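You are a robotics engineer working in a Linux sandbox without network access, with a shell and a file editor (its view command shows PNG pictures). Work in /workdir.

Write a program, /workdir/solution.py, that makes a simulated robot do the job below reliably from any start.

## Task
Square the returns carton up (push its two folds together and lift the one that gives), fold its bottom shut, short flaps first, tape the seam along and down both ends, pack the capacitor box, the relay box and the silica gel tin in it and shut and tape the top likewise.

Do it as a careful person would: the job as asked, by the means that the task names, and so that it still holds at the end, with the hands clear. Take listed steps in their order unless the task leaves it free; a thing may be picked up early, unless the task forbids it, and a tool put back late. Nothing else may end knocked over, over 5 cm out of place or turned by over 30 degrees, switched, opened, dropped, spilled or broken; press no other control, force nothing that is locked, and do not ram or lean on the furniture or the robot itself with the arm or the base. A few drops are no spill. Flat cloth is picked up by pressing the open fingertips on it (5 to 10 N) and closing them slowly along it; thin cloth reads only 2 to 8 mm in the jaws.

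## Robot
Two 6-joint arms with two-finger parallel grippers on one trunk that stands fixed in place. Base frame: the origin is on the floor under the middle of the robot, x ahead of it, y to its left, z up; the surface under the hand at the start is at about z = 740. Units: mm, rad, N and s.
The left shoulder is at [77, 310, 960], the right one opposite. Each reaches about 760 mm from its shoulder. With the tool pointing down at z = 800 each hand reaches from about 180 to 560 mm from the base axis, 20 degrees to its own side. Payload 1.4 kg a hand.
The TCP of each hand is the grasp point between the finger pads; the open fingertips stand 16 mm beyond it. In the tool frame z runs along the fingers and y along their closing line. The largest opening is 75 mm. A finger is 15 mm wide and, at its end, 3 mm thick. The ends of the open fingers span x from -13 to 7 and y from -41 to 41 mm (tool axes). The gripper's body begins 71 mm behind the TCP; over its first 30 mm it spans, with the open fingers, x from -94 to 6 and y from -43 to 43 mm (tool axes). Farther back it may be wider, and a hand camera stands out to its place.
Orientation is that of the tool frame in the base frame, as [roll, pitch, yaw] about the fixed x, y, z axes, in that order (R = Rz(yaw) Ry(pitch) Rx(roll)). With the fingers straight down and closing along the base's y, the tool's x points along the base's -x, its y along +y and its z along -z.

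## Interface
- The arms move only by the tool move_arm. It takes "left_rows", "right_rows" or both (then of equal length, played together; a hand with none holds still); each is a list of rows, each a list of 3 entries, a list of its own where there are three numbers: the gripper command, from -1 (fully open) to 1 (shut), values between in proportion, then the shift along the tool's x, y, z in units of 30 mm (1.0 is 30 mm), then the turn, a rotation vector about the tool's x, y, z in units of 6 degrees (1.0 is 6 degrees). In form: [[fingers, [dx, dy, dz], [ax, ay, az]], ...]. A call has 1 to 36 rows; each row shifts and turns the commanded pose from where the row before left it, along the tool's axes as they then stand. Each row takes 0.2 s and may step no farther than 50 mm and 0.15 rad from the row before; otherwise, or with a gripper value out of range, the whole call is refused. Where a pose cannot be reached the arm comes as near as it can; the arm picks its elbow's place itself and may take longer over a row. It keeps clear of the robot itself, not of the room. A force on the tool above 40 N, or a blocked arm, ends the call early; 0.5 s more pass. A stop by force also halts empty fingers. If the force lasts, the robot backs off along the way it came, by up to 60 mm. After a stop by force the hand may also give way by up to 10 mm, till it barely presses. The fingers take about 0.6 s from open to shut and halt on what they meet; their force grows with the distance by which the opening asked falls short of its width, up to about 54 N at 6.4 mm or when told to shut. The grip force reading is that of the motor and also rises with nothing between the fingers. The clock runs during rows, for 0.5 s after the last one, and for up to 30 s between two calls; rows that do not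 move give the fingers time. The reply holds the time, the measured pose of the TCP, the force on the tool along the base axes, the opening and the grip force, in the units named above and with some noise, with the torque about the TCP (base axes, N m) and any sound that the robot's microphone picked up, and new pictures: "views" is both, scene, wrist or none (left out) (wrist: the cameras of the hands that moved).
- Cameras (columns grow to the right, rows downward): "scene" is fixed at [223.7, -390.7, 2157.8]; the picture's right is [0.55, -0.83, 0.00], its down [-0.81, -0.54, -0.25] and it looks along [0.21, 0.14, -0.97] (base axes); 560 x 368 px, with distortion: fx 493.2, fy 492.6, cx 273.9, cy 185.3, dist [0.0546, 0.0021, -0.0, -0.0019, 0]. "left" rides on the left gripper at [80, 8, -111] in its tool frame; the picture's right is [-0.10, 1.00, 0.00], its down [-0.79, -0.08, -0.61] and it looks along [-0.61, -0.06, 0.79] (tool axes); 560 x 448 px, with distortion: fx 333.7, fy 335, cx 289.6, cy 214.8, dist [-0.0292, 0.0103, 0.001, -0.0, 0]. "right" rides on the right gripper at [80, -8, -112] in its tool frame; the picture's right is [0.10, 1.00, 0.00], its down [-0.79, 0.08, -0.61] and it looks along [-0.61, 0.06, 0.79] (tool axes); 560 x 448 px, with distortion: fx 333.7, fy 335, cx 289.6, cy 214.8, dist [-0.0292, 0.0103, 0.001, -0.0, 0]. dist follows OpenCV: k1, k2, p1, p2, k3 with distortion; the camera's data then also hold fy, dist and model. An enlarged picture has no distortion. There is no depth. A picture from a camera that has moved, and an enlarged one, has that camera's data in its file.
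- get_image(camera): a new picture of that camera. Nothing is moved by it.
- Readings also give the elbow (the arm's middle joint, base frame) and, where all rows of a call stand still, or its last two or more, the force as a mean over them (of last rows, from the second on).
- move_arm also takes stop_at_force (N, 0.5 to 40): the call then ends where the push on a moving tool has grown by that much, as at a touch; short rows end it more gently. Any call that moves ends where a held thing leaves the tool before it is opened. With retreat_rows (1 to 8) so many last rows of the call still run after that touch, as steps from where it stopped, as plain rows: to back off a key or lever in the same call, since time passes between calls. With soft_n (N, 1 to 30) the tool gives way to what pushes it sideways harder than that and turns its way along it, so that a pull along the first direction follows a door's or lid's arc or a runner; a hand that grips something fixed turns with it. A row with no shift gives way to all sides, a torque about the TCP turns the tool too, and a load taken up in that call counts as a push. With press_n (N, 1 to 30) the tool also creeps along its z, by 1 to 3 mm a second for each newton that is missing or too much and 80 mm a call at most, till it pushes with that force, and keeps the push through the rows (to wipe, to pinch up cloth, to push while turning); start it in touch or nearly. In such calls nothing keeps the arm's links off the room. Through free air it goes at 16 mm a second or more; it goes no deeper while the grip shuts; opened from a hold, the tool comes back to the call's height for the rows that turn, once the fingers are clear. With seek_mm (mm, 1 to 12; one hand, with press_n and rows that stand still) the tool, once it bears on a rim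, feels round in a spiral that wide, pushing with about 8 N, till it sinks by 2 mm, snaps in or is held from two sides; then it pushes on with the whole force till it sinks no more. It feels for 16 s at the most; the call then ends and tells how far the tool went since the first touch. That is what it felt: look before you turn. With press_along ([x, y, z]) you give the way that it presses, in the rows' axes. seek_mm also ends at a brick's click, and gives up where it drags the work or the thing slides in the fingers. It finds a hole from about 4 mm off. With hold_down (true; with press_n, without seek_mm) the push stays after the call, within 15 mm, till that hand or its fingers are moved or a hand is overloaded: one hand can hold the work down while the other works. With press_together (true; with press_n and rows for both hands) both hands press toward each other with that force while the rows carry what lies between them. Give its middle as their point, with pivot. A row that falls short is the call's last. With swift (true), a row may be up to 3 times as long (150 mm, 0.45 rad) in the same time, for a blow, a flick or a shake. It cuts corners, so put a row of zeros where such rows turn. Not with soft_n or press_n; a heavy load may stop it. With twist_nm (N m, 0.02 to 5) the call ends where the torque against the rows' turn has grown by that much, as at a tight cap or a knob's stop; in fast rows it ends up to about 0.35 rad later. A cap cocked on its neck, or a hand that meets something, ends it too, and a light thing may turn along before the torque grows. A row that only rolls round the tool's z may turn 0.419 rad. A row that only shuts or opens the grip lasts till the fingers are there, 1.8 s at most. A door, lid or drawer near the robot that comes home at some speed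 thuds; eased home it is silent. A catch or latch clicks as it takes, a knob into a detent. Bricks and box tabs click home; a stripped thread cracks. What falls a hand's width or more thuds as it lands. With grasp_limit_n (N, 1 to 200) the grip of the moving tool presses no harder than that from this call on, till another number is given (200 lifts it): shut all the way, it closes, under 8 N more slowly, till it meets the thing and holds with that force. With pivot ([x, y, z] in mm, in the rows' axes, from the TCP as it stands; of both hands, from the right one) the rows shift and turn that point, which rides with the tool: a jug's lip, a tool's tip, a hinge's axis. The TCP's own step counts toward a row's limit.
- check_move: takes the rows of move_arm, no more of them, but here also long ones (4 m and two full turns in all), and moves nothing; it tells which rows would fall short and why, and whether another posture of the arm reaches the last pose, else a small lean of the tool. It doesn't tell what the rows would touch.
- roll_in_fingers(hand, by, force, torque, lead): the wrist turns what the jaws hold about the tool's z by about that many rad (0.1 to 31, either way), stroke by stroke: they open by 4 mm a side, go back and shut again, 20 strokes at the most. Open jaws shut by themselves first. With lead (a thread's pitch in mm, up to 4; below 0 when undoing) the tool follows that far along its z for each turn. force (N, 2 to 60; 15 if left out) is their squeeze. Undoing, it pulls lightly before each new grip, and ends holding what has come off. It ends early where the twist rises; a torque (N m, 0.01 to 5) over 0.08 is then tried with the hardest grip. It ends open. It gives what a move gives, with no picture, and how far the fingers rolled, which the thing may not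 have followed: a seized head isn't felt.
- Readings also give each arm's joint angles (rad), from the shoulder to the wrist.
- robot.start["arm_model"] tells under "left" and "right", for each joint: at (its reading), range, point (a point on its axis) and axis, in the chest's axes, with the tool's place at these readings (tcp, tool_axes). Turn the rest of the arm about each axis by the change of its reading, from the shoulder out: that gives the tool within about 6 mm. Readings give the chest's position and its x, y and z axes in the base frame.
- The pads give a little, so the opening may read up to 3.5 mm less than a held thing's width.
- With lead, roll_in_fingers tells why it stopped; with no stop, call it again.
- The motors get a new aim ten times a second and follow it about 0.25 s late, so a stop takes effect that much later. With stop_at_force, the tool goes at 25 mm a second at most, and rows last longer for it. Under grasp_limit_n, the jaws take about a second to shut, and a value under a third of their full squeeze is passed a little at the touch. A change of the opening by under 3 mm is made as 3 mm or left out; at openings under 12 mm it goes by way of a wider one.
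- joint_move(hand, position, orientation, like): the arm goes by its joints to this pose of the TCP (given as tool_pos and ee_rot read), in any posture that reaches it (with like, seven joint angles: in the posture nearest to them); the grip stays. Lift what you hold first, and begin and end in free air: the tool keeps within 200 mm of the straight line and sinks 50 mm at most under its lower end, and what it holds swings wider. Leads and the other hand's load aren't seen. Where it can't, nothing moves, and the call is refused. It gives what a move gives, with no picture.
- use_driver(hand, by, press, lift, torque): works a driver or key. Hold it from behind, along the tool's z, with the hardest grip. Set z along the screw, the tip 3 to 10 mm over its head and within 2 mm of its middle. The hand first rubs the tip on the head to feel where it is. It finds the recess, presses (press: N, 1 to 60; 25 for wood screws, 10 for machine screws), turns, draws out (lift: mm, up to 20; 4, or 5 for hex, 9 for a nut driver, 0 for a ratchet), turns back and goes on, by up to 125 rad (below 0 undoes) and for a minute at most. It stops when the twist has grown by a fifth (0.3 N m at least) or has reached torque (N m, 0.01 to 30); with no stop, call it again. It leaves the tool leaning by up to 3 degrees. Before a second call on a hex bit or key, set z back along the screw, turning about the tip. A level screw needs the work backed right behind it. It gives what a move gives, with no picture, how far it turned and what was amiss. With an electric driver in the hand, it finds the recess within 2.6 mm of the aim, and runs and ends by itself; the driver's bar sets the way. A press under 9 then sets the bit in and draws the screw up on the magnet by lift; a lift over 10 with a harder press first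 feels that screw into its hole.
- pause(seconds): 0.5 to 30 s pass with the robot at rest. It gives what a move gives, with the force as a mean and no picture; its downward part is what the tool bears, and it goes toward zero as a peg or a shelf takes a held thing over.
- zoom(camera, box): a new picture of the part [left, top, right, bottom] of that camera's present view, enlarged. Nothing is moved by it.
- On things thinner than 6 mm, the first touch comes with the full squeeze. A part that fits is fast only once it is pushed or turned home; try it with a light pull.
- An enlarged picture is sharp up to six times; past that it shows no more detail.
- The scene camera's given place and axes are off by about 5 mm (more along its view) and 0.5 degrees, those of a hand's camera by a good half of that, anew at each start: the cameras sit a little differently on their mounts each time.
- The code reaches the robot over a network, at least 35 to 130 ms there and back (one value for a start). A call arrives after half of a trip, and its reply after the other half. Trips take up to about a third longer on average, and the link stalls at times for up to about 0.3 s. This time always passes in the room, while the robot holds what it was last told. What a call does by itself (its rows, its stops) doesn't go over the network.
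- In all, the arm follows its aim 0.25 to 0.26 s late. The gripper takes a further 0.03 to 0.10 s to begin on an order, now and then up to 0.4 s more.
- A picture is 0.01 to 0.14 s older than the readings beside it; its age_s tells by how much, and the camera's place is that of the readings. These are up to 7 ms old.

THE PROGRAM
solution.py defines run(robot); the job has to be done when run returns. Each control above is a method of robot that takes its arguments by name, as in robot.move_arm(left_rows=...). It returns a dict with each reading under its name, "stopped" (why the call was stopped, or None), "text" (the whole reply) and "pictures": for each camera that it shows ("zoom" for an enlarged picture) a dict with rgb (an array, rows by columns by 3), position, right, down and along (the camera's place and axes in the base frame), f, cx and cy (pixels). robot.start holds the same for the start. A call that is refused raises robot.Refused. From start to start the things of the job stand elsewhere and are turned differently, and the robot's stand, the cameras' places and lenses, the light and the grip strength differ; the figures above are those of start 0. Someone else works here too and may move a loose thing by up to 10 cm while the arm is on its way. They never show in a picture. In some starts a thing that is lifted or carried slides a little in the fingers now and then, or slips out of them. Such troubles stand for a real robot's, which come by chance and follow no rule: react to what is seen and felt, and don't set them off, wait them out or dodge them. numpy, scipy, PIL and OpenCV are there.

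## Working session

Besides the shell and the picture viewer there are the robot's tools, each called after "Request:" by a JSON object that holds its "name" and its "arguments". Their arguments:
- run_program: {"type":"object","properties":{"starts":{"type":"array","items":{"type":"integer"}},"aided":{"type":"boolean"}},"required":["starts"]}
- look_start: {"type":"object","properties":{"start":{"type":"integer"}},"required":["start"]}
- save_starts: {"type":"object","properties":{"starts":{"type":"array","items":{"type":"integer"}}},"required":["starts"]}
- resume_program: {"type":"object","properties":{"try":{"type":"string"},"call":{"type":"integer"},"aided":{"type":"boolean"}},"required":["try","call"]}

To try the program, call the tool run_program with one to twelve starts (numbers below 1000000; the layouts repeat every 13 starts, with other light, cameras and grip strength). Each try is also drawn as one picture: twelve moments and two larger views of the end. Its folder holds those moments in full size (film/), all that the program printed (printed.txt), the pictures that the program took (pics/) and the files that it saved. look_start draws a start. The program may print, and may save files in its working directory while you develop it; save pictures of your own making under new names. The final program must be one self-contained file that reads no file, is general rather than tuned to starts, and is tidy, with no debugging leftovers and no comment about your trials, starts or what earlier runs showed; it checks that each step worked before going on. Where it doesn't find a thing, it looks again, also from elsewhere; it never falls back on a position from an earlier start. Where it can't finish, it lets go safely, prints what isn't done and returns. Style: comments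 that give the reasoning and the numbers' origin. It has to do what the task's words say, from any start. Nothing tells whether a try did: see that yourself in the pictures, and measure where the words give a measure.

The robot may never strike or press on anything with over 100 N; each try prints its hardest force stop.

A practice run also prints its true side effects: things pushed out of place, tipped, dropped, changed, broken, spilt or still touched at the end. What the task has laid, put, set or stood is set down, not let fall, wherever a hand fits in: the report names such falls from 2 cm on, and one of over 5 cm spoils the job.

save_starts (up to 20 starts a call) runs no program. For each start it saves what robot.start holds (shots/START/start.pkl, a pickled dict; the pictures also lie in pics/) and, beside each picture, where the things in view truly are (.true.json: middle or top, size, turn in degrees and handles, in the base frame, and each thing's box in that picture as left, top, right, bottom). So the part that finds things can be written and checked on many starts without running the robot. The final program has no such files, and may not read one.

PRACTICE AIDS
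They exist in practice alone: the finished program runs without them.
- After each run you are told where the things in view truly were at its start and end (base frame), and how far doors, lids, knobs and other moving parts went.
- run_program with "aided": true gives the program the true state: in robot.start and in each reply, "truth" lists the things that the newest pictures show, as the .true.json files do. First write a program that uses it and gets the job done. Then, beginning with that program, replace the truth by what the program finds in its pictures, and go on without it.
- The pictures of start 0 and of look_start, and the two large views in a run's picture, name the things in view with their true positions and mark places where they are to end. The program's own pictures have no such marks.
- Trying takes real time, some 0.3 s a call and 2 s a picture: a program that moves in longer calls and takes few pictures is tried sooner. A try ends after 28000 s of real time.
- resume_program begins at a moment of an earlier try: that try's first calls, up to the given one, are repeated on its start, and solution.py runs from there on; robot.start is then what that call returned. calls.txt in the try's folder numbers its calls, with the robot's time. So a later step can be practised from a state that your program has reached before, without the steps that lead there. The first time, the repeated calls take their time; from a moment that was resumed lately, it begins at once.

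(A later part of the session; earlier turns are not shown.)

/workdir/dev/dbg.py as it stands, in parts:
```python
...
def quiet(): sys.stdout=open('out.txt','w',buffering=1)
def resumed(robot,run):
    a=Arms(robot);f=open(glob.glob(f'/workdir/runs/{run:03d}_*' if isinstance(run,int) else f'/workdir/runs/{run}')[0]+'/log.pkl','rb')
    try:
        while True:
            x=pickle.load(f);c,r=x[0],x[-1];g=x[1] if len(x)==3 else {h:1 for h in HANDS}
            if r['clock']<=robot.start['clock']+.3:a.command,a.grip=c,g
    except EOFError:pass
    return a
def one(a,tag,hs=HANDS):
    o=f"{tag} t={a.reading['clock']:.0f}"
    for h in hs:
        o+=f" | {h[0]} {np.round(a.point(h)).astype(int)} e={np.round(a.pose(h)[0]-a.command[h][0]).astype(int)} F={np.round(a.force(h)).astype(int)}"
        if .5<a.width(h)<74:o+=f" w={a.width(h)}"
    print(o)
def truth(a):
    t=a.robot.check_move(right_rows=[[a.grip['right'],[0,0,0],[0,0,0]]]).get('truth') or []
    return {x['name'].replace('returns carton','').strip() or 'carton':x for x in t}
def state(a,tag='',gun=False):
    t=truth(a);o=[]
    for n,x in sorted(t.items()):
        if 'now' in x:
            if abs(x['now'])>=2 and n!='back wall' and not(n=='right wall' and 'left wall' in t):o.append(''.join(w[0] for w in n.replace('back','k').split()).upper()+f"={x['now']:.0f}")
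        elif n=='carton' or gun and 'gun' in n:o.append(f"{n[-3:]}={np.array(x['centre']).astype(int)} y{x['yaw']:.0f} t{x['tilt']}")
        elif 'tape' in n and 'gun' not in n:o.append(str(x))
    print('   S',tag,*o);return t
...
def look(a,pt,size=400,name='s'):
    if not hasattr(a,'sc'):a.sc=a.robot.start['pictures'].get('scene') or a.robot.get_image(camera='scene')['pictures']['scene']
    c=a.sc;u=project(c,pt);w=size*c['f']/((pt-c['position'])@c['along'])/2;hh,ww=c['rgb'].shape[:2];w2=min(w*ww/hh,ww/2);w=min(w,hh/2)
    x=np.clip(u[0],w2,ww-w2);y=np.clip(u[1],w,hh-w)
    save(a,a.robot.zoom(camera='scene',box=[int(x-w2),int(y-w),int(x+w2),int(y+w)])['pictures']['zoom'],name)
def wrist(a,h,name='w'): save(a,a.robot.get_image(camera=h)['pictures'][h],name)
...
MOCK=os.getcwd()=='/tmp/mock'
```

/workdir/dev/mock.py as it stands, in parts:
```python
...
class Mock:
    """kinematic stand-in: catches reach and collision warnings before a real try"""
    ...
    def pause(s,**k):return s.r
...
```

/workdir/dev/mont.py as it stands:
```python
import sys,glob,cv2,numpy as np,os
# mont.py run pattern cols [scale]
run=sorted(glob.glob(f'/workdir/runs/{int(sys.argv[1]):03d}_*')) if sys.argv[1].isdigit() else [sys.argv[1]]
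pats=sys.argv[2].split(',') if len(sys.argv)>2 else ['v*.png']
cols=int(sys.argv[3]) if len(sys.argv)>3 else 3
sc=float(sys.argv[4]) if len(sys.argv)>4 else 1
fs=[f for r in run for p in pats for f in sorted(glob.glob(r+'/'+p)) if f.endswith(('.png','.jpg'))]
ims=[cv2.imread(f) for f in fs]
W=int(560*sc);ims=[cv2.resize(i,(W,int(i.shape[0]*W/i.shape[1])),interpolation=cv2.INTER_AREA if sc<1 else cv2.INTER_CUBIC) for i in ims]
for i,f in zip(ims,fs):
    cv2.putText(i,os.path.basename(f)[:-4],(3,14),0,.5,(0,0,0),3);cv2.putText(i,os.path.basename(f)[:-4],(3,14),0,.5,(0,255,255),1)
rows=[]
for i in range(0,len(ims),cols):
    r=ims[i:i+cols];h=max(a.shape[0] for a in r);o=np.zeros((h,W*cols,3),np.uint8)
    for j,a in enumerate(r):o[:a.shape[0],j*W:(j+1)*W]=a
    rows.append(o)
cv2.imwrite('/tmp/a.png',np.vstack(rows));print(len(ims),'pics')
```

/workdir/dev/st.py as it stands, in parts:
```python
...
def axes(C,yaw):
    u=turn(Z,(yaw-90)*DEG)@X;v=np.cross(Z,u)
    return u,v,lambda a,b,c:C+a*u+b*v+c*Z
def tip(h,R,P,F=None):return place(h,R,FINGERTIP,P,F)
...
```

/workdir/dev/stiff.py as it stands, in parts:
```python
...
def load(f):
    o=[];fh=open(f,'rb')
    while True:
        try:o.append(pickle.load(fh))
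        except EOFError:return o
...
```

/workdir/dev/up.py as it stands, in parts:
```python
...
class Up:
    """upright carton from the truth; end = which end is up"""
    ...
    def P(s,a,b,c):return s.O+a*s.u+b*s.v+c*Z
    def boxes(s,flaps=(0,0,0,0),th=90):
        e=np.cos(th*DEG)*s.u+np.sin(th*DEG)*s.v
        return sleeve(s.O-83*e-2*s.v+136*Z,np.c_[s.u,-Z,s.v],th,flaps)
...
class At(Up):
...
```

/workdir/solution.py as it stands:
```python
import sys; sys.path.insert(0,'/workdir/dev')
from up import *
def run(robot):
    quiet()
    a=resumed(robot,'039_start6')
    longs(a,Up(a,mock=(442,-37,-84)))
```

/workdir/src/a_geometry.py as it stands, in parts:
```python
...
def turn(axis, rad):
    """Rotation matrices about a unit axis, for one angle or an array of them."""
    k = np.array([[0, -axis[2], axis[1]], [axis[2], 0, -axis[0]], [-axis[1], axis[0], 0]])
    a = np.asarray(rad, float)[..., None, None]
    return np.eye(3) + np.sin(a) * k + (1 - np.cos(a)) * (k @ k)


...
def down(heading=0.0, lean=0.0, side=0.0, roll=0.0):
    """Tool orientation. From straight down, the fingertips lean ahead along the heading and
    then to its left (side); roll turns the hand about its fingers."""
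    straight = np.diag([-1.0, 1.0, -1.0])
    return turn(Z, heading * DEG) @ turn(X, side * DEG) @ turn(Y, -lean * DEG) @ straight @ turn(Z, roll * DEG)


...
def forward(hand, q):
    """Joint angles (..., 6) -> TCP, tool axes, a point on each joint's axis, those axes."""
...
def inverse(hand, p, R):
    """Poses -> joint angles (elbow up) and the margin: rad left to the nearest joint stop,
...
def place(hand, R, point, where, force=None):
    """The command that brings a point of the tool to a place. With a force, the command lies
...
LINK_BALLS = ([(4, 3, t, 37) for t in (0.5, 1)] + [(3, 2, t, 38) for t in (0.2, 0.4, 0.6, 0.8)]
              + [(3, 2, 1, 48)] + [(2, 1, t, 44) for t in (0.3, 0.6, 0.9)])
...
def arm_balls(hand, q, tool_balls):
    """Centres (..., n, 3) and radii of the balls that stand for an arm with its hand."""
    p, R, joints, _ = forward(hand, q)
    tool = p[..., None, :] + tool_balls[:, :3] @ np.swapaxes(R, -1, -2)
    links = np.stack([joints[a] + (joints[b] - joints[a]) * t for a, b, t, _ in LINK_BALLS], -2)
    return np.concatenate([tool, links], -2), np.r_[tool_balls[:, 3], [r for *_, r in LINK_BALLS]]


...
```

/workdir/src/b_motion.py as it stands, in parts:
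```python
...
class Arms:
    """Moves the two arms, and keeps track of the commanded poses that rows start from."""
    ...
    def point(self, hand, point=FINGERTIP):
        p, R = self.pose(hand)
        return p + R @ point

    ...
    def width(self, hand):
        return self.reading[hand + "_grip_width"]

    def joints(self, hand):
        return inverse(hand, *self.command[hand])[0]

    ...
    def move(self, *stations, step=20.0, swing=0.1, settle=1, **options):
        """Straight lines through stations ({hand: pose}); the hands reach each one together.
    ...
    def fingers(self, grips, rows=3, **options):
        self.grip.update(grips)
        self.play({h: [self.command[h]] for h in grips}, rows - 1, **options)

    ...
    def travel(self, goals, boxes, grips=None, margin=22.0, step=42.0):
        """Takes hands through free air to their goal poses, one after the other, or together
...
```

Request:
{"name": "resume_program", "arguments": {"try": "039_start6", "call": 87, "aided": true}}

```text
start 6: the program ran to its end; ended at 213 s after 14 calls; force stops 0; side effects: w carton back bottom is still touched; w carton front bottom is still touched; picture: runs/040_start6/film.png
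truly, at the start (base frame, mm): returns carton middle [491.0, -7.0, 742.0], turned -85.0 degrees; capacitor box middle [599.0, 328.0, 769.0], turned -21.0 degrees; returns carton inside top [446.0, -11.0, 828.0], turned -85.0 degrees; relay box middle [494.0, 263.0, 766.0], turned -79.0 degrees; silica gel tin middle [611.0, 190.0, 769.0], turned -178.0 degrees; returns carton front bottom flap middle [397.0, -15.0, 742.0], turned to 0.0 degrees (shut 90.0, open 0.0); returns carton left bottom flap middle [398.0, 21.0, 749.0], turned to 0.0 degrees (shut 90.0, open 0.0); returns carton back bottom flap middle [412.0, -184.0, 752.0], turned to 0.0 degrees (shut 90.0, open 0.0); returns carton left wall middle [488.0, 28.0, 749.0], turned to 2.0 degrees (shut 90.0, open 0.0); returns carton back wall middle [505.0, -176.0, 752.0], turned to 178.0 degrees (shut 90.0, open 0.0); returns carton left top flap middle [578.0, 36.0, 749.0], turned to 0.0 degrees (shut 90.0, open 0.0); returns carton front top flap middle [584.0, 1.0, 742.0], turned to 0.0 degrees (shut 90.0, open 0.0); returns board middle [492.0, 263.0, 744.0], turned -79.0 degrees; returns carton back top flap middle [599.0, -168.0, 752.0], turned to 0.0 degrees (shut 90.0, open 0.0)
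truly, at the end (base frame, mm): returns carton middle [359.0, -42.0, 876.0], turned -90.0 degrees; capacitor box middle [599.0, 328.0, 769.0], turned -21.0 degrees; returns carton inside top [446.0, -41.0, 921.0], turned -90.0 degrees; relay box middle [494.0, 263.0, 766.0], turned -79.0 degrees; silica gel tin middle [611.0, 190.0, 769.0], turned -178.0 degrees; returns carton front bottom flap middle [370.0, -42.0, 969.0], turned to 14.0 degrees (shut 90.0, open 0.0); returns carton back bottom flap middle [523.0, -41.0, 969.0], turned to 13.8 degrees (shut 90.0, open 0.0); returns carton right bottom flap middle [447.0, -121.0, 931.0], turned to 79.9 degrees (shut 90.0, open 0.0); returns carton back wall middle [533.0, -41.0, 876.0], turned to 90.1 degrees (shut 90.0, open 0.0); returns carton left bottom flap middle [446.0, 38.0, 931.0], turned to 79.7 degrees (shut 90.0, open 0.0); returns carton right wall middle [447.0, -163.0, 876.0], turned to 89.9 degrees (shut 90.0, open 0.0); returns carton left wall middle [445.0, 81.0, 876.0], turned to 89.9 degrees (shut 90.0, open 0.0); returns carton front top flap middle [356.0, -42.0, 783.0], turned to -4.1 degrees (shut 90.0, open 0.0); returns carton back top flap middle [530.0, -41.0, 783.0], turned to 4.2 degrees (shut 90.0, open 0.0); returns carton right top flap middle [447.0, -163.0, 786.0], turned to -0.0 degrees (shut 90.0, open 0.0); returns carton left top flap middle [445.0, 80.0, 786.0], turned to 0.4 degrees (shut 90.0, open 0.0)
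truly, parts that move: returns carton front bottom flap turns from 90 (shut) to 0 (open) degrees: 0 at the start, -1.5 to 14 on the way, 14 at the end; returns carton left bottom flap turns from 90 (shut) to 0 (open) degrees: 0 at the start, 0 to 131.2 on the way, 79.7 at the end; returns carton back bottom flap turns from 90 (shut) to 0 (open) degrees: 0 at the start, -1.5 to 13.8 on the way, 13.8 at the end; returns carton left wall turns from 90 (shut) to 0 (open) degrees: 2 at the start, 2 to 90.6 on the way, 89.9 at the end; returns carton back wall turns from 90 (shut) to 0 (open) degrees: 178 at the start, 89.4 to 178 on the way, 90.1 at the end; returns carton left top flap turns from 90 (shut) to 0 (open) degrees: 0 at the start, 0 to 0.4 on the way, 0.4 at the end; returns carton front top flap turns from 90 (shut) to 0 (open) degrees: 0 at the start, -4.1 to 0 on the way, -4.1 at the end; returns carton back top flap turns from 90 (shut) to 0 (open) degrees: 0 at the start, 0 to 4.2 on the way, 4.2 at the end
```

```bash
cd /workdir; cat runs/040_*/out.txt; python3 dev/mont.py 40 'v*.png' 1 1
```

```text
(0, 0) t=207 | l [349 -32 991] e=[0 0 0] F=[-2  2 -2] | r [500 -43 988] e=[ 3  0 -3] F=[4 1 2] w=56.2
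   S  ton=[351 -46 876] y-85 t90 LBF=79 LW=88 RBF=82
(8, 8) t=208 | l [359 -28 990] e=[-8 -1 -2] F=[-5  0  2] | r [493 -43 988] e=[11  0 -2] F=[ 4 -1 -2] w=56.2
   S  KBF=5 ton=[350 -43 876] y-89 t90 FBF=7 LBF=79 LW=91 RBF=79
(16, 16) t=210 | l [368 -26 988] e=[-11  -4  -2] F=[-6  1  4] | r [489 -44 987] e=[20  0  0] F=[ 3 -2  0] w=56.6
   S  KBF=8 ton=[352 -42 876] y-89 t90 FBF=13 LBF=79 LW=90 RBF=80
(28, 28) t=211 | l [372 -29 981] e=[-19 -10  -1] F=[-10   2   6] | r [489 -45 985] e=[34  2  5] F=[ 8 -1  2] w=56.6
   S  KBF=13 KTF=3 ton=[357 -42 876] y-89 t90 FBF=14 LBF=80 LW=90 RBF=80
(45, 40) t=213 | l [374 -33 969] e=[-28 -15   1] F=[-14   2   8] | r [489 -45 983] e=[44  4 12] F=[11  1  5] w=56.9
   S  KBF=14 KTF=4 ton=[359 -42 876] y-90 t90 FBF=14 LBF=80 LW=90 RBF=80
1 pics
```

View /tmp/a.png

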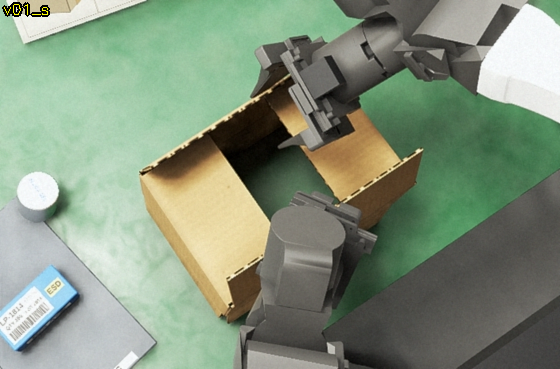

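```bash
cd /workdir; cat > /tmp/t.py <<'E'
import sys; sys.path.insert(0,'/workdir/dev')
from up import *
import mock
a=Arms(mock.Mock(6))
def pinch(U,h,s,al,lam,uu=100,r=62,flip=1):
    f=-s*U.v*np.sin(al*DEG)+Z*np.cos(al*DEG);inb=SIDE[h]*U.u
    z=-f*np.cos(lam*DEG)+inb*np.sin(lam*DEG);x=flip*(-f*np.sin(lam*DEG)-inb*np.cos(lam*DEG))
    return U.P(0,s*87,187)-inb*uu+f*r,np.c_[x,np.cross(z,x),z]
for top in (0,-85):
 for x,y in((440,-40),(440,-140),(480,-140)):
  U=At(x,y,0);U.O[2]+=top;print(x,y,top)
  for h in HANDS:
    o=[]
    for hd in(60,70,80,90,100):
        R=down(-SIDE[h]*hd,45,0,180);p=U.P(0,-35,183)-R@vec(-53,0,-25)
        q,m=inverse(h,p,R);o.append(f'{hd}:{m*100:.0f}')
    print('  ski',h,*o,np.round(q/DEG),end=' | pinch ')
    for s in(-1,1):
      for flip in(1,-1):
        print('near' if s<0 else 'far',flip,[int(100*min(inverse(h,*pinch(U,h,s,al,lam,flip=flip))[1] for al in(0,20,40,60))) for lam in(45,60,70,80)],end=' ')
    print()
E
python3 /tmp/t.py
```

```text
440 -40 0
  ski left 60:-84 70:-68 80:-50 90:-30 100:-8 [ -34.   35.   87.   35.  -40. -123.] | pinch near 1 [-82, -50, -2, 6] near -1 [-48, -17, -14, -106] far 1 [1, 15, 26, 21] far -1 [17, 18, 8, -21] 
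  ski right 60:-71 70:-53 80:-33 90:-11 100:13 [ 25.  28.  97.  40.  43. 111.] | pinch near 1 [-96, -73, -58, -48] near -1 [-56, -39, -30, -22] far 1 [2, 12, 16, 13] far -1 [16, 21, 24, 11] 
440 -140 0
  ski left 60:-96 70:-81 80:-65 90:-47 100:-27 [ -44.   48.   65.   37.  -36. -134.] | pinch near 1 [-56, 6, 17, 24] near -1 [-36, -51, -96, -106] far 1 [-11, 9, 23, 37] far -1 [-3, -15, -32, -63] 
  ski right 60:-46 70:-25 80:-2 90:22 100:47 [ 11.  25. 101.  53.  45.  91.] | pinch near 1 [-107, -96, -85, -83] near -1 [-70, -58, -52, -50] far 1 [-35, -46, -61, -101] far -1 [-14, -24, -42, -82] 
480 -140 0
  ski left 60:-92 70:-76 80:-60 90:-42 100:-21 [ -41.   58.   46.   48.  -37. -130.] | pinch near 1 [-60, -21, 16, 21] near -1 [-67, -41, -107, -105] far 1 [-27, -8, 5, 21] far -1 [-7, -11, -28, -60] 
  ski right 60:-44 70:-23 80:0 90:25 100:50 [10. 34. 87. 59. 45. 89.] | pinch near 1 [-105, -109, -114, -112] near -1 [-105, -75, -66, -62] far 1 [-31, -41, -56, -91] far -1 [-32, -40, -52, -78] 
440 -40 -85
  ski left 60:-84 70:-68 80:-50 90:-30 100:-8 [ -34.   43.   95.   20.  -40. -123.] | pinch near 1 [-66, -23, 15, 6] near -1 [-26, 2, -14, -106] far 1 [18, 31, 36, 21] far -1 [21, 18, 8, -21] 
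  ski right 60:-71 70:-53 80:-33 90:-11 100:13 [ 25.  37. 104.  24.  43. 111.] | pinch near 1 [-80, -48, -36, -27] near -1 [-35, -19, -9, -1] far 1 [22, 28, 30, 13] far -1 [29, 31, 29, 11] 
440 -140 -85
  ski left 60:-96 70:-81 80:-65 90:-47 100:-27 [ -44.   55.   73.   23.  -36. -134.] | pinch near 1 [-41, 14, 17, 24] near -1 [-25, -51, -96, -106] far 1 [5, 23, 36, 34] far -1 [-3, -15, -32, -63] 
  ski right 60:-46 70:-25 80:-2 90:22 100:47 [ 11.  35. 108.  37.  45.  91.] | pinch near 1 [-91, -71, -65, -64] near -1 [-49, -39, -33, -31] far 1 [17, 3, -23, -101] far -1 [18, 5, -15, -66] 
480 -140 -85
  ski left 60:-92 70:-76 80:-60 90:-42 100:-21 [ -41.   63.   57.   33.  -37. -130.] | pinch near 1 [-46, -8, 16, 21] near -1 [-51, -41, -107, -105] far 1 [-12, 5, 17, 29] far -1 [0, -11, -28, -60] 
  ski right 60:-44 70:-23 80:0 90:25 100:50 [10. 42. 95. 43. 45. 89.] | pinch near 1 [-90, -93, -98, -93] near -1 [-89, -57, -49, -46] far 1 [-17, -26, -41, -91] far -1 [-16, -24, -37, -63] 
```

```bash
cd /workdir; sed -i 's/s.O=vec(\*c\[.centre.\]\[:2\],740)+83\*/s.O=vec(*c["centre"][:2],740)+87*/' dev/up.py; cat >> dev/up.py <<'E'
def pinchpose(U,s,al,lam=74,uu=103,r=64,back=0,dz=0,h='left',hz=187):
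    f=-s*U.v*np.sin(al*DEG)+Z*np.cos(al*DEG);inb=SIDE[h]*U.u
    z=-f*np.cos(lam*DEG)+inb*np.sin(lam*DEG);x=-f*np.sin(lam*DEG)-inb*np.cos(lam*DEG)
    return U.P(0,s*87,hz+dz)-inb*uu+f*r-back*z,np.c_[x,np.cross(z,x),z]
def takeflap(a,U,s,flaps):
    a.travel({'left':pinchpose(U,s,0,back=60)},U.boxes(flaps),{'left':-.3})
    a.move({'left':pinchpose(U,s,0)},step=12);a.fingers({'left':1},4,grasp_limit_n=30);one(a,'pinched',['left']);state(a)
    if not MOCK and not 1<a.width('left')<8:look(a,U.P(0,0,180),400);raise Abort
def bend(a,U,s,als,dz=-4):
    a.move(*[{'left':pinchpose(U,s,al,dz=dz)} for al in als],step=12);one(a,f'bend{als[-1]}');return state(a)
def letgo(a,U,s,al):
    a.fingers({'left':.45},3);a.move({'left':pinchpose(U,s,al,back=60)},step=15);state(a,'let go')
def ski(U,dz,vv=-38,out=0,hz=183):
    R=down(U.yaw+92,45,0,180);return U.P(out,vv,hz+dz)-R@vec(-53,0,-25),R
E
cat > solution.py <<'E'
import sys; sys.path.insert(0,'/workdir/dev')
from up import *
def run(robot):
    quiet()
    a=resumed(robot,'039_start6');U=Up(a,mock=(442,-37,-84))
    F=(0,80,0,80)
    a.travel({'right':(vec(380,-400,980),down(20,25))},U.boxes(F),{'right':1})
    takeflap(a,U,1,F)
    U=At(445,-140,0);a.move({'left':pinchpose(U,1,0,dz=2)},{'left':pinchpose(U,1,0)},step=12);state(a,'dragged')
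    a.travel({'right':ski(U,45)},U.boxes(F))
    for dz in(8,-4,-12):a.move({'right':ski(U,dz)},step=6);one(a,dz,['right']);state(a)
    look(a,U.P(0,0,180),400)
    bend(a,U,1,(8,16));t=bend(a,U,1,(24,32,40,48))
    if not MOCK and t['back bottom flap']['now']<25:raise Abort
    a.move({'right':ski(U,40,-45)},step=10);a.travel({'right':(vec(380,-420,980),down(20,25))},U.boxes((0,88,48,88)))
    bend(a,U,1,(56,64,72,80,86));robot.pause(seconds=12);bend(a,U,1,(75,65,55,50),0);letgo(a,U,1,50)
    V=Up(a,mock=(445,-140,-90));takeflap(a,V,-1,(0,88,48,88))
    bend(a,V,-1,(8,16,24,32,40,48));bend(a,V,-1,(56,64,72,80,86));robot.pause(seconds=12);bend(a,V,-1,(75,65,55,50),0);letgo(a,V,-1,50)
    look(a,U.P(0,0,180),400)
E
python3 dev/mock.py 6 39 200.4
```

```text
mock end    S  ton=[491  -7 742] y-85 t
```

Request:
{"name": "resume_program", "arguments": {"try": "039_start6", "call": 87, "aided": true}}

```text
start 6: the program ran to its end; ended at 295 s after 47 calls; force stops 0; side effects: none; picture: runs/041_start6/film.png
truly, at the start (base frame, mm): returns carton middle [491.0, -7.0, 742.0], turned -85.0 degrees; capacitor box middle [599.0, 328.0, 769.0], turned -21.0 degrees; returns carton inside top [446.0, -11.0, 828.0], turned -85.0 degrees; relay box middle [494.0, 263.0, 766.0], turned -79.0 degrees; silica gel tin middle [611.0, 190.0, 769.0], turned -178.0 degrees; returns carton front bottom flap middle [397.0, -15.0, 742.0], turned to 0.0 degrees (shut 90.0, open 0.0); returns carton left bottom flap middle [398.0, 21.0, 749.0], turned to 0.0 degrees (shut 90.0, open 0.0); returns carton back bottom flap middle [412.0, -184.0, 752.0], turned to 0.0 degrees (shut 90.0, open 0.0); returns carton left wall middle [488.0, 28.0, 749.0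], turned to 2.0 degrees (shut 90.0, open 0.0); returns carton back wall middle [505.0, -176.0, 752.0], turned to 178.0 degrees (shut 90.0, open 0.0); returns carton left top flap middle [578.0, 36.0, 749.0], turned to 0.0 degrees (shut 90.0, open 0.0); returns carton front top flap middle [584.0, 1.0, 742.0], turned to 0.0 degrees (shut 90.0, open 0.0); returns board middle [492.0, 263.0, 744.0], turned -79.0 degrees; returns carton back top flap middle [599.0, -168.0, 752.0], turned to 0.0 degrees (shut 90.0, open 0.0)
truly, at the end (base frame, mm): returns carton middle [365.0, -154.0, 876.0], turned -85.0 degrees; capacitor box middle [599.0, 328.0, 769.0], turned -21.0 degrees; returns carton inside top [451.0, -147.0, 921.0], turned -85.0 degrees; relay box middle [494.0, 263.0, 766.0], turned -79.0 degrees; silica gel tin middle [611.0, 190.0, 769.0], turned -178.0 degrees; returns carton left bottom flap middle [444.0, -70.0, 925.0], turned to 88.2 degrees (shut 90.0, open 0.0); returns carton left wall middle [441.0, -27.0, 876.0], turned to 88.7 degrees (shut 90.0, open 0.0); returns carton front bottom flap middle [396.0, -152.0, 956.0], turned to 47.6 degrees (shut 90.0, open 0.0); returns carton back bottom flap middle [507.0, -146.0, 957.0], turned to 46.6 degrees (shut 90.0, open 0.0); returns carton right wall middle [462.0, -270.0, 876.0], turned to 88.7 degrees (shut 90.0, open 0.0); returns carton left top flap middle [441.0, -28.0, 787.0], turned to 0.4 degrees (shut 90.0, open 0.0); returns carton right bottom flap middle [459.0, -227.0, 925.0], turned to 88.2 degrees (shut 90.0, open 0.0); returns carton back wall middle [538.0, -143.0, 876.0], turned to 91.3 degrees (shut 90.0, open 0.0); returns carton right top flap middle [462.0, -270.0, 787.0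], turned to -0.0 degrees (shut 90.0, open 0.0); returns carton front top flap middle [366.0, -154.0, 783.0], turned to 1.6 degrees (shut 90.0, open 0.0); red tape gun middle [496.0, -468.0, 769.0], turned -12.0 degrees
truly, parts that move: returns carton front bottom flap turns from 90 (shut) to 0 (open) degrees: 0 at the start, -2.7 to 81.7 on the way, 47.6 at the end; returns carton left bottom flap turns from 90 (shut) to 0 (open) degrees: 0 at the start, 0 to 131.2 on the way, 88.2 at the end; returns carton back bottom flap turns from 90 (shut) to 0 (open) degrees: 0 at the start, -1.5 to 81.8 on the way, 46.6 at the end; returns carton left wall turns from 90 (shut) to 0 (open) degrees: 2 at the start, 2 to 91.5 on the way, 88.7 at the end; returns carton back wall turns from 90 (shut) to 0 (open) degrees: 178 at the start, 88.6 to 178 on the way, 91.3 at the end; returns carton left top flap turns from 90 (shut) to 0 (open) degrees: 0 at the start, 0 to 0.4 on the way, 0.4 at the end; returns carton front top flap turns from 90 (shut) to 0 (open) degrees: 0 at the start, -1.3 to 4.5 on the way, 1.6 at the end; returns carton back top flap turns from 90 (shut) to 0 (open) degrees: 0 at the start, 0 to 2.2 on the way, 0.8 at the end
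```

```bash
cd /workdir; cat runs/041_*/out.txt; python3 dev/mont.py 41 'v*.png' 2 .9
```

```text
pinched t=216 | l [520  53 988] e=[ 0  0 -1] F=[-1  0  1] w=2.7
   S  ton=[355 -49 877] y-83 t90 LBF=80 LW=88 RBF=87
   S dragged ton=[ 357 -136  877] y-89 t90 LBF=79 LW=88 RBF=87
8 t=226 | r [405 -75 937] e=[0 1 0] F=[-1  0  4]
   S  ton=[ 357 -136  877] y-89 t90 LBF=85 LW=88 RBF=95
-4 t=228 | r [406 -73 929] e=[1 2 3] F=[ 0 -1  2]
   S  ton=[ 357 -136  877] y-89 t90 LBF=92 LW=88 RBF=103
-12 t=229 | r [406 -74 921] e=[1 2 3] F=[0 1 3]
   S  ton=[ 357 -136  877] y-89 t90 LBF=99 LW=88 RBF=109
   | the right forearm leant on something, up to 5 N
bend16 t=231 | l [517 -52 987] e=[2 1 3] F=[ 4 -1  3] w=3.1 | r [406 -74 920] e=[1 2 3] F=[0 0 4]
   S  KBF=13 ton=[ 359 -138  876] y-88 t90 LBF=99 LW=88 RBF=109
   | the right forearm leant on something, up to 25 N
bend48 t=233 | l [499 -49 980] e=[12  4 15] F=[8 3 8] w=12.1 | r [401 -74 920] e=[-4  1  3] F=[ 9 -8 10]
   S  KBF=28 ton=[ 367 -147  876] y-81 t90 FBF=-3 FTF=4 LBF=99 LW=88 RBF=108
   | the right forearm leant on something, up to 21 N
bend86 t=243 | l [470 -54 937] e=[ 0 -1  9] F=[0 2 7] w=3.5 | r [ 389 -415  966] e=[0 2 0] F=[ 1 -1  0]
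   S  KBF=82 ton=[ 360 -153  878] y-87 t89 LBF=90 LW=92 RBF=89
bend50 t=258 | l [485 -54 969] e=[ 1 -1  2] F=[-1 -1 -1] w=3.1 | r [ 389 -415  966] e=[0 2 0] F=[ 1  0 -1]
   S  KBF=50 ton=[ 360 -154  878] y-87 t90 LBF=88 LW=91 RBF=86
   S let go KBF=47 ton=[ 360 -153  876] y-86 t90 LBF=88 LW=91 RBF=86
pinched t=270 | l [354 -65 989] e=[ 0  0 -1] F=[0 0 0] w=2.7
   S  KBF=47 ton=[ 359 -153  876] y-85 t90 LBF=88 LW=91 RBF=86
bend48 t=274 | l [403 -63 970] e=[ 3 -1  5] F=[-2  1  3] w=2.7 | r [ 389 -415  966] e=[0 2 0] F=[0 0 1]
   S  KBF=47 KTF=2 ton=[ 367 -157  876] y-85 t90 FBF=45 LBF=87 LW=90 RBF=87
bend86 t=276 | l [417 -60 935] e=[1 0 7] F=[2 0 7] w=2.7 | r [ 389 -415  966] e=[0 2 0] F=[ 0  0 -1]
   S  KBF=47 ton=[ 365 -155  877] y-85 t90 FBF=82 LBF=89 LW=90 RBF=89
bend50 t=291 | l [404 -62 967] e=[2 0 0] F=[ 3 -1  2] w=2.7 | r [ 389 -415  967] e=[0 2 0] F=[0 1 0]
   S  KBF=47 ton=[ 365 -154  876] y-85 t90 FBF=50 LBF=88 LW=89 RBF=88
   S let go KBF=47 ton=[ 365 -154  876] y-85 t90 FBF=48 LBF=88 LW=89 RBF=88
2 pics
```

View /tmp/a.png

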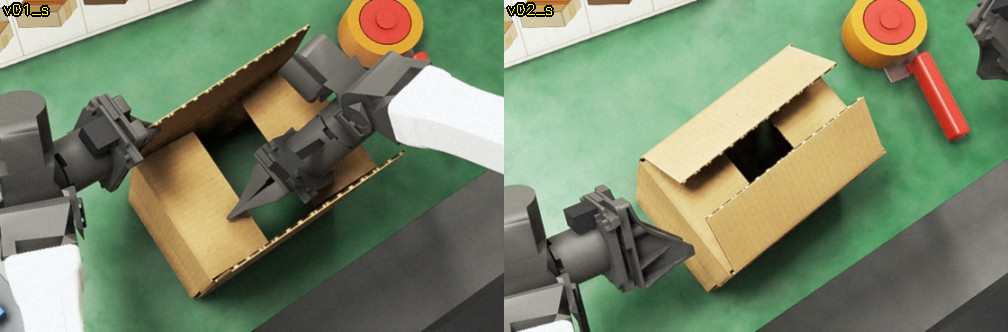

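```bash
cd /workdir; python3 - <<'E'
s=open('src/a_geometry.py').read()
s=s.replace('''    p, R, joints, _ = forward(hand, q)
    tool = p[..., None, :] + tool_balls[:, :3] @ np.swapaxes(R, -1, -2)
    links = np.stack([joints[a] + (joints[b] - joints[a]) * t for a, b, t, _ in LINK_BALLS], -2)
    return np.concatenate([tool, links], -2), np.r_[tool_balls[:, 3], [r for *_, r in LINK_BALLS]]''','''    p, R, joints, axes = forward(hand, q)
    tool = p[..., None, :] + tool_balls[:, :3] @ np.swapaxes(R, -1, -2)
    links = [joints[a] + (joints[b] - joints[a]) * t for a, b, t, _ in LINK_BALLS]
    motor = [joints[4] + axes[4] * out for out in (35, 62)]  # the wrist's yaw motor stands out by 90 mm
    radii = np.r_[tool_balls[:, 3], [r for *_, r in LINK_BALLS], 33, 33]
    return np.concatenate([tool, np.stack(links + motor, -2)], -2), radii''')
open('src/a_geometry.py','w').write(s)
E
sed -i 's/R=down(U.yaw+92,45,0,180)/R=down(U.yaw+92,39,0,180)/' dev/up.py; grep -n -A8 'def gunR\|^ROLLER\|def grasp' dev/lib.py | cut -c1-220 | head -40; cat runs/017_start6/solution.py | cut -c1-200; ls runs/017_start6 runs/018* runs/019* | head -40 | tr '\n' ' '; tail -3 runs/041_start6/calls.txt
```

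```text
210:def gunR(t,psi):
211-    gx=-(np.cos(psi*D)*Z+np.sin(psi*D)*t);gy=-(np.cos(psi*D)*t-np.sin(psi*D)*Z);return np.column_stack([gx,gy,np.cross(gx,gy)])
212:def grasp(gx,lam,flip):
213-    z=A(np.sin(lam*D),0,-np.cos(lam*D));return A(gx,-17,0),tool(z,y=Y*(-1 if flip else 1))
214:ROLLER=A(138,-48,0)
215-def sync(g,h,p,R):
216-    g.r=g.robot.joint_move(hand=h,position=list(map(float,p)),orientation=Ro.from_matrix(R).as_euler('xyz').tolist());g.cmd[h]=(np.array(p,float),R)
217-def tapes(g):
218-    t=g.robot.check_move(right_rows=[[g.g['right'],[0,0,0],[0,0,0]]]).get('truth') or []
219-    return [x['name'] for x in t]
import sys; sys.path.insert(0,'/workdir/dev')
from lib import *
import lib
def run(robot):
    quiet();lib.GUN=True
    g=Rig(robot)
    G=A(496,-468,769);M=Rz(-12*D)
    gp,gR=grasp(-55,0,0)
    W=lambda G,M,dz=0:(G+M@gp+dz*Z,M@gR)
    g.jgo(right=W(G,M,100));g.pic('right','r')
    g.go(right=W(G,M,-2),hold=1,step=15);g.grip('right',1);one(g,'grip',['right']);state(g)
    g.go(right=W(G,M,25),hold=2,step=8);one(g,'lift',['right']);state(g);g.pic('right','r')
    M2=Rz(55*D)
    g.go(right=[W(G,Rz(a*D),25) for a in range(-5,56,10)]+[W(G,M2,0)],hold=2,step=10);one(g,'down',['right']);state(g)
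    g.grip('right',-1);g.go(right=W(G,M2,90),step=20)
    g.jgo(right=(A(350,-500,950),down(-40)));g.look(G,350,'s')
    t=T(g.truth,'red tape gun');print(t)
    if t:G=A(*t['centre']);M2=Rz(t['yaw']*D)
    gp,gR=grasp(-60,0,1)
    g.jgo(right=W(G,M2,100));g.go(right=W(G,M2,-4),hold=1,step=15);g.grip('right',1);one(g,'grip',['right'])
    g.go(right=W(G,M2,60),hold=2,step=8);one(g,'lift',['right']);state(g)
    g.go(right=W(G,M2,230),step=25)
    def at_(P,psi):
        M=gunR(Y,psi);return W(P-M@ROLLER,M)
    P=A(500,-250,860)
    g.jgo(right=at_(P,40),left=campose('left',P+A(0,0,20),A(0.2,-1,0),300,minz=800),hold=3);g.say('up');state(g)
    g.pic('left','l');g.look(P+A(0,0,10),120,'lz','left');g.look(P+A(0,0,80),350,'s');g.pic('right','r')
runs/017_start6: calls.txt film film.png log.pkl out.txt pics printed.txt solution.py v01_r.pkl v01_r.png v02_r.pkl v02_r.png v03_s.pkl v03_s.png v04_l.pkl v04_l.png v05_lz.pkl v05_lz.png v06_s.pkl v06_s.png v07_r.pkl v07_r.png  runs/018_start6: calls.txt film film.png log.pkl out.txt pics printed.txt solution.py v01_s.pkl v01_s.png v02_s.pkl v02_s.png v03_s.pkl v03_s.png v04_s.pkl 132 294.4 s move_arm
133 294.5 s check_move
134 294.6 s zoom
```

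```bash
cd /workdir; python3 dev/mont.py 17 'v01*.png,v04*.png,v05*.png,v06*.png' 2 1
```

```text
4 pics
```

View /tmp/a.png

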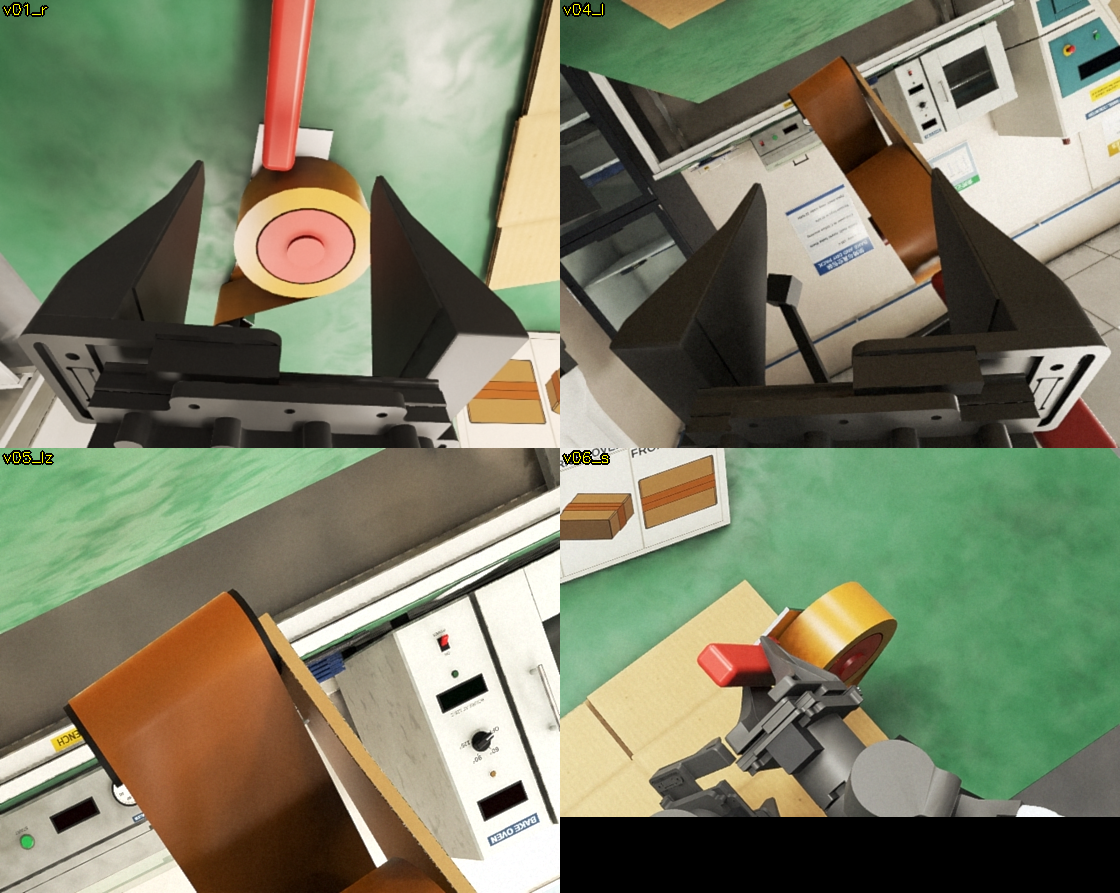

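```bash
cd /workdir; cat > /tmp/t.py <<'E'
import sys; sys.path.insert(0,'/workdir/dev')
from up import *
p,r=pickle.load(open('runs/017_start6/v03_s.pkl','rb'))
import re
print([l for l in open('runs/017_start6/out.txt') if 'red tape gun' in l][0][:200])
t=eval([l for l in open('runs/017_start6/out.txt') if 'red tape gun' in l][0])
G=vec(*t['centre']);M=turn(Z,t['yaw']*DEG)
xs,ys=np.meshgrid(np.arange(-170,190,.4),np.arange(90,-90,-.4))
P=G+np.stack([xs,ys,0*xs+15],-1)@M.T
d=P-p['position'];u=p['cx']+p['f']*(d@p['right'])/(d@p['along']);v=p['cy']+p['f']*(d@p['down'])/(d@p['along'])
im=cv2.remap(p['rgb'][:,:,::-1],u.astype('f'),v.astype('f'),cv2.INTER_CUBIC)
for x in range(-150,190,50):
    for y in range(-50,90,50):cv2.drawMarker(im,(int((x+170)/.4),int((90-y)/.4)),(255,255,0),0,8)
cv2.imwrite('/tmp/a.png',im)
E
python3 /tmp/t.py
```

```text
Traceback (most recent call last):
  File "/tmp/t.py", line 3, in <module>
    p,r=pickle.load(open('runs/017_start6/v03_s.pkl','rb'))
    ^^^
ValueError: too many values to unpack (expected 2)
```

View /tmp/a.png

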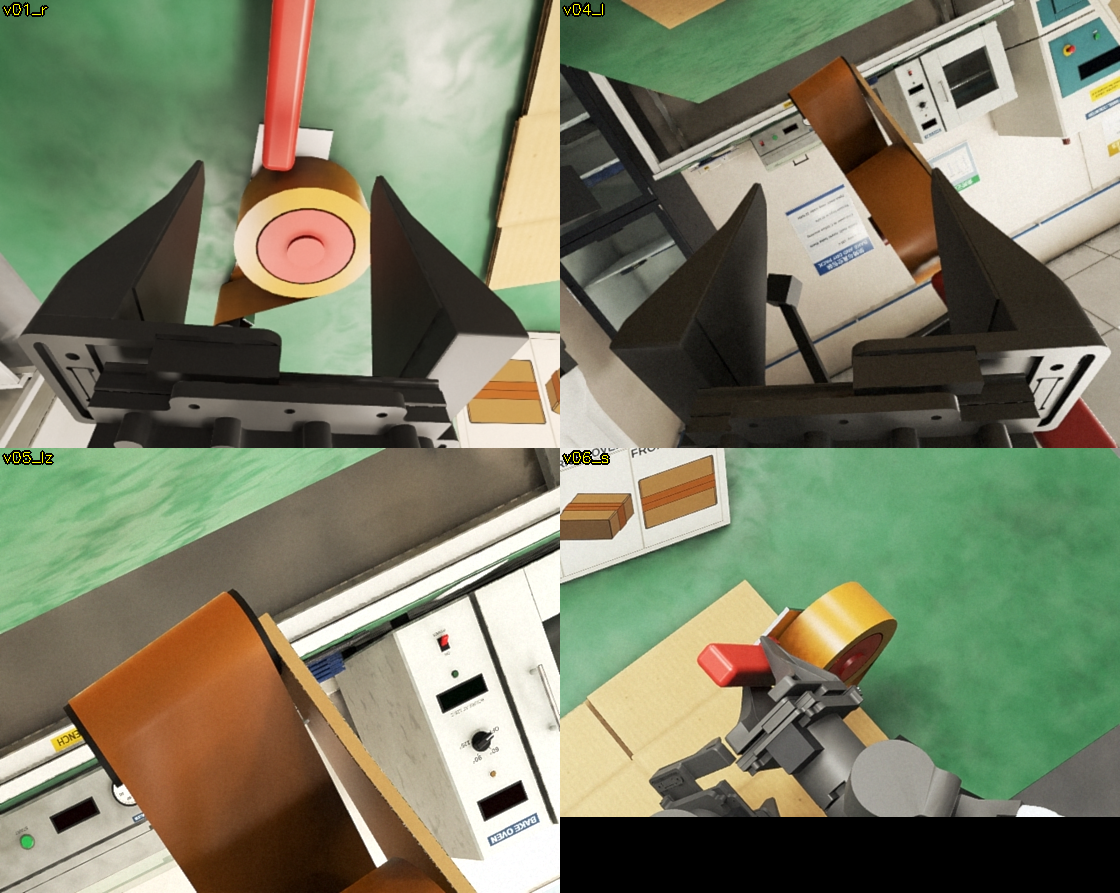

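```bash
cd /workdir; sed -i "s/^p,r=pickle.load(\(.*\))$/p=pickle.load(\1);p=p if 'rgb' in p else p['pic'] if 'pic' in p else p[0]/" /tmp/t.py; python3 /tmp/t.py || python3 -c "
import pickle;p=pickle.load(open('/workdir/runs/017_start6/v03_s.pkl','rb'));print(type(p),list(p)[:12])"
```

```text
{'name': 'red tape gun', 'centre': [497.0, -460.0, 769.0], 'size': [307.0, 125.0, 58.0], 'yaw': 55.0, 'tilt': 0, 'foot_top_z': [740.0, 798.0], 'handles': [[458.0, -547.0, 769.0]]}
```

View /tmp/a.png

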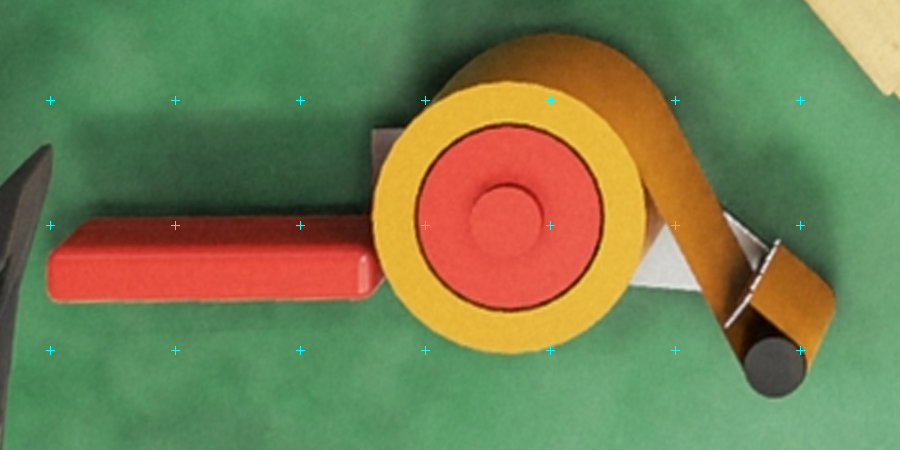

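```bash
cd /workdir; cat > dev/gn.py <<'E'
from up import *
ROLLER=vec(138,-48,0)
GB=vec([-135,-17,0,22],[-100,-17,0,20],[29,0,0,62],[100,-15,0,30],[138,-44,0,27])
def gunR(t,psi):
    gx=-(np.cos(psi*DEG)*Z+np.sin(psi*DEG)*t);gy=-(np.cos(psi*DEG)*t-np.sin(psi*DEG)*Z);return np.c_[gx,gy,np.cross(gx,gy)]
def grasp(gx,lam,flip):
    z=vec(np.sin(lam*DEG),0,-np.cos(lam*DEG));y=-Y if flip else Y;return vec(gx,-17,0),np.c_[np.cross(y,z),y,z]
def gunbox(G,yaw):
    M=turn(Z,yaw*DEG);return [box(G+M@vec(60,0,0),(190,125,58),M),box(G+M@vec(-90,-17,0),(130,24,40),M)]
def carry(a,g):a.load['right']=np.c_[(GB[:,:3]-g[0])@g[1],GB[:,3]]
def roofpose(U,z,uu=-95,f=0,lean=62):
    return tip('left',down(U.yaw-90,lean),U.P(uu,0,z),-f*Z) if f else tip('left',down(U.yaw-90,lean),U.P(uu,0,z))
def roof(a,U,hz=187):
    a.travel({'left':roofpose(U,hz+85)},U.boxes((47,88,47,88)),{'left':-1})
    a.move({'left':roofpose(U,hz+45)},{'left':roofpose(U,hz+20,f=6)},{'left':roofpose(U,hz+6,f=16)},step=6,settle=2);one(a,'roof',['left']);state(a)
def fetch(a,W,G=vec(496,-468,769),yaw=-12,y2=55):
    h='right';g=grasp(-55,0,0)
    def at(G,yaw,dz=0):M=turn(Z,yaw*DEG);return G+M@g[0]+dz*Z,M@g[1]
    a.travel({h:at(G,yaw,70)},W+gunbox(G,yaw),{h:-.6})
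    a.move({h:at(G,yaw,-2)},step=15);a.fingers({h:1},4,grasp_limit_n=200);one(a,'grip',[h])
    a.move({h:at(G,yaw,20)},*[{h:at(G,y,20)} for y in np.linspace(yaw,y2,6)],{h:at(G,y2,0)},step=10)
    a.fingers({h:-.6});a.move({h:at(G,y2,70)})
    t=truth(a).get('red tape gun');print(t)
    G=vec(*t['centre']) if t and not MOCK else G+vec(1,8,0)
    g=grasp(-60,0,1)
    a.travel({h:at(G,y2,70)},W+gunbox(G,y2))
    a.move({h:at(G,y2,-4)},step=15);a.fingers({h:1},4);one(a,'grip',[h])
    a.move({h:at(G,y2,50)},step=8);carry(a,g);state(a,gun=True)
    return g
def gunpose(g,U,uu,z,psi,F=0*X,vv=0):
    R=gunR(-U.u,psi)@g[1];pt=(ROLLER-g[0])@g[1]
    return place('right',R,pt,U.P(uu,vv,z),F)
def roller(a,g):return a.point('right',(ROLLER-g[0])@g[1])
def trueroller(a,U):
    t=truth(a).get('red tape gun');return t and {k:t[k] for k in t if k not in('name','size','box')}
E
cat > solution.py <<'E'
import sys; sys.path.insert(0,'/workdir/dev')
from gn import *
def run(robot):
    quiet()
    a=resumed(robot,'041_start6');U=Up(a,mock=(451,-148,-85))
    roof(a,U);U=Up(a,mock=(451,-148,-85));W=U.boxes((90,90,90,90))
    g=fetch(a,W)
    a.travel({'right':gunpose(g,U,170,150,12)},W);one(a,'at wall');print(roller(a,g)-U.O,trueroller(a,U))
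    look(a,U.P(100,0,200),450);wrist(a,'right');wrist(a,'left')
E
python3 dev/mock.py 6 41 295
```

```text
mock end at wall t=331 | l [441 -33 894
```

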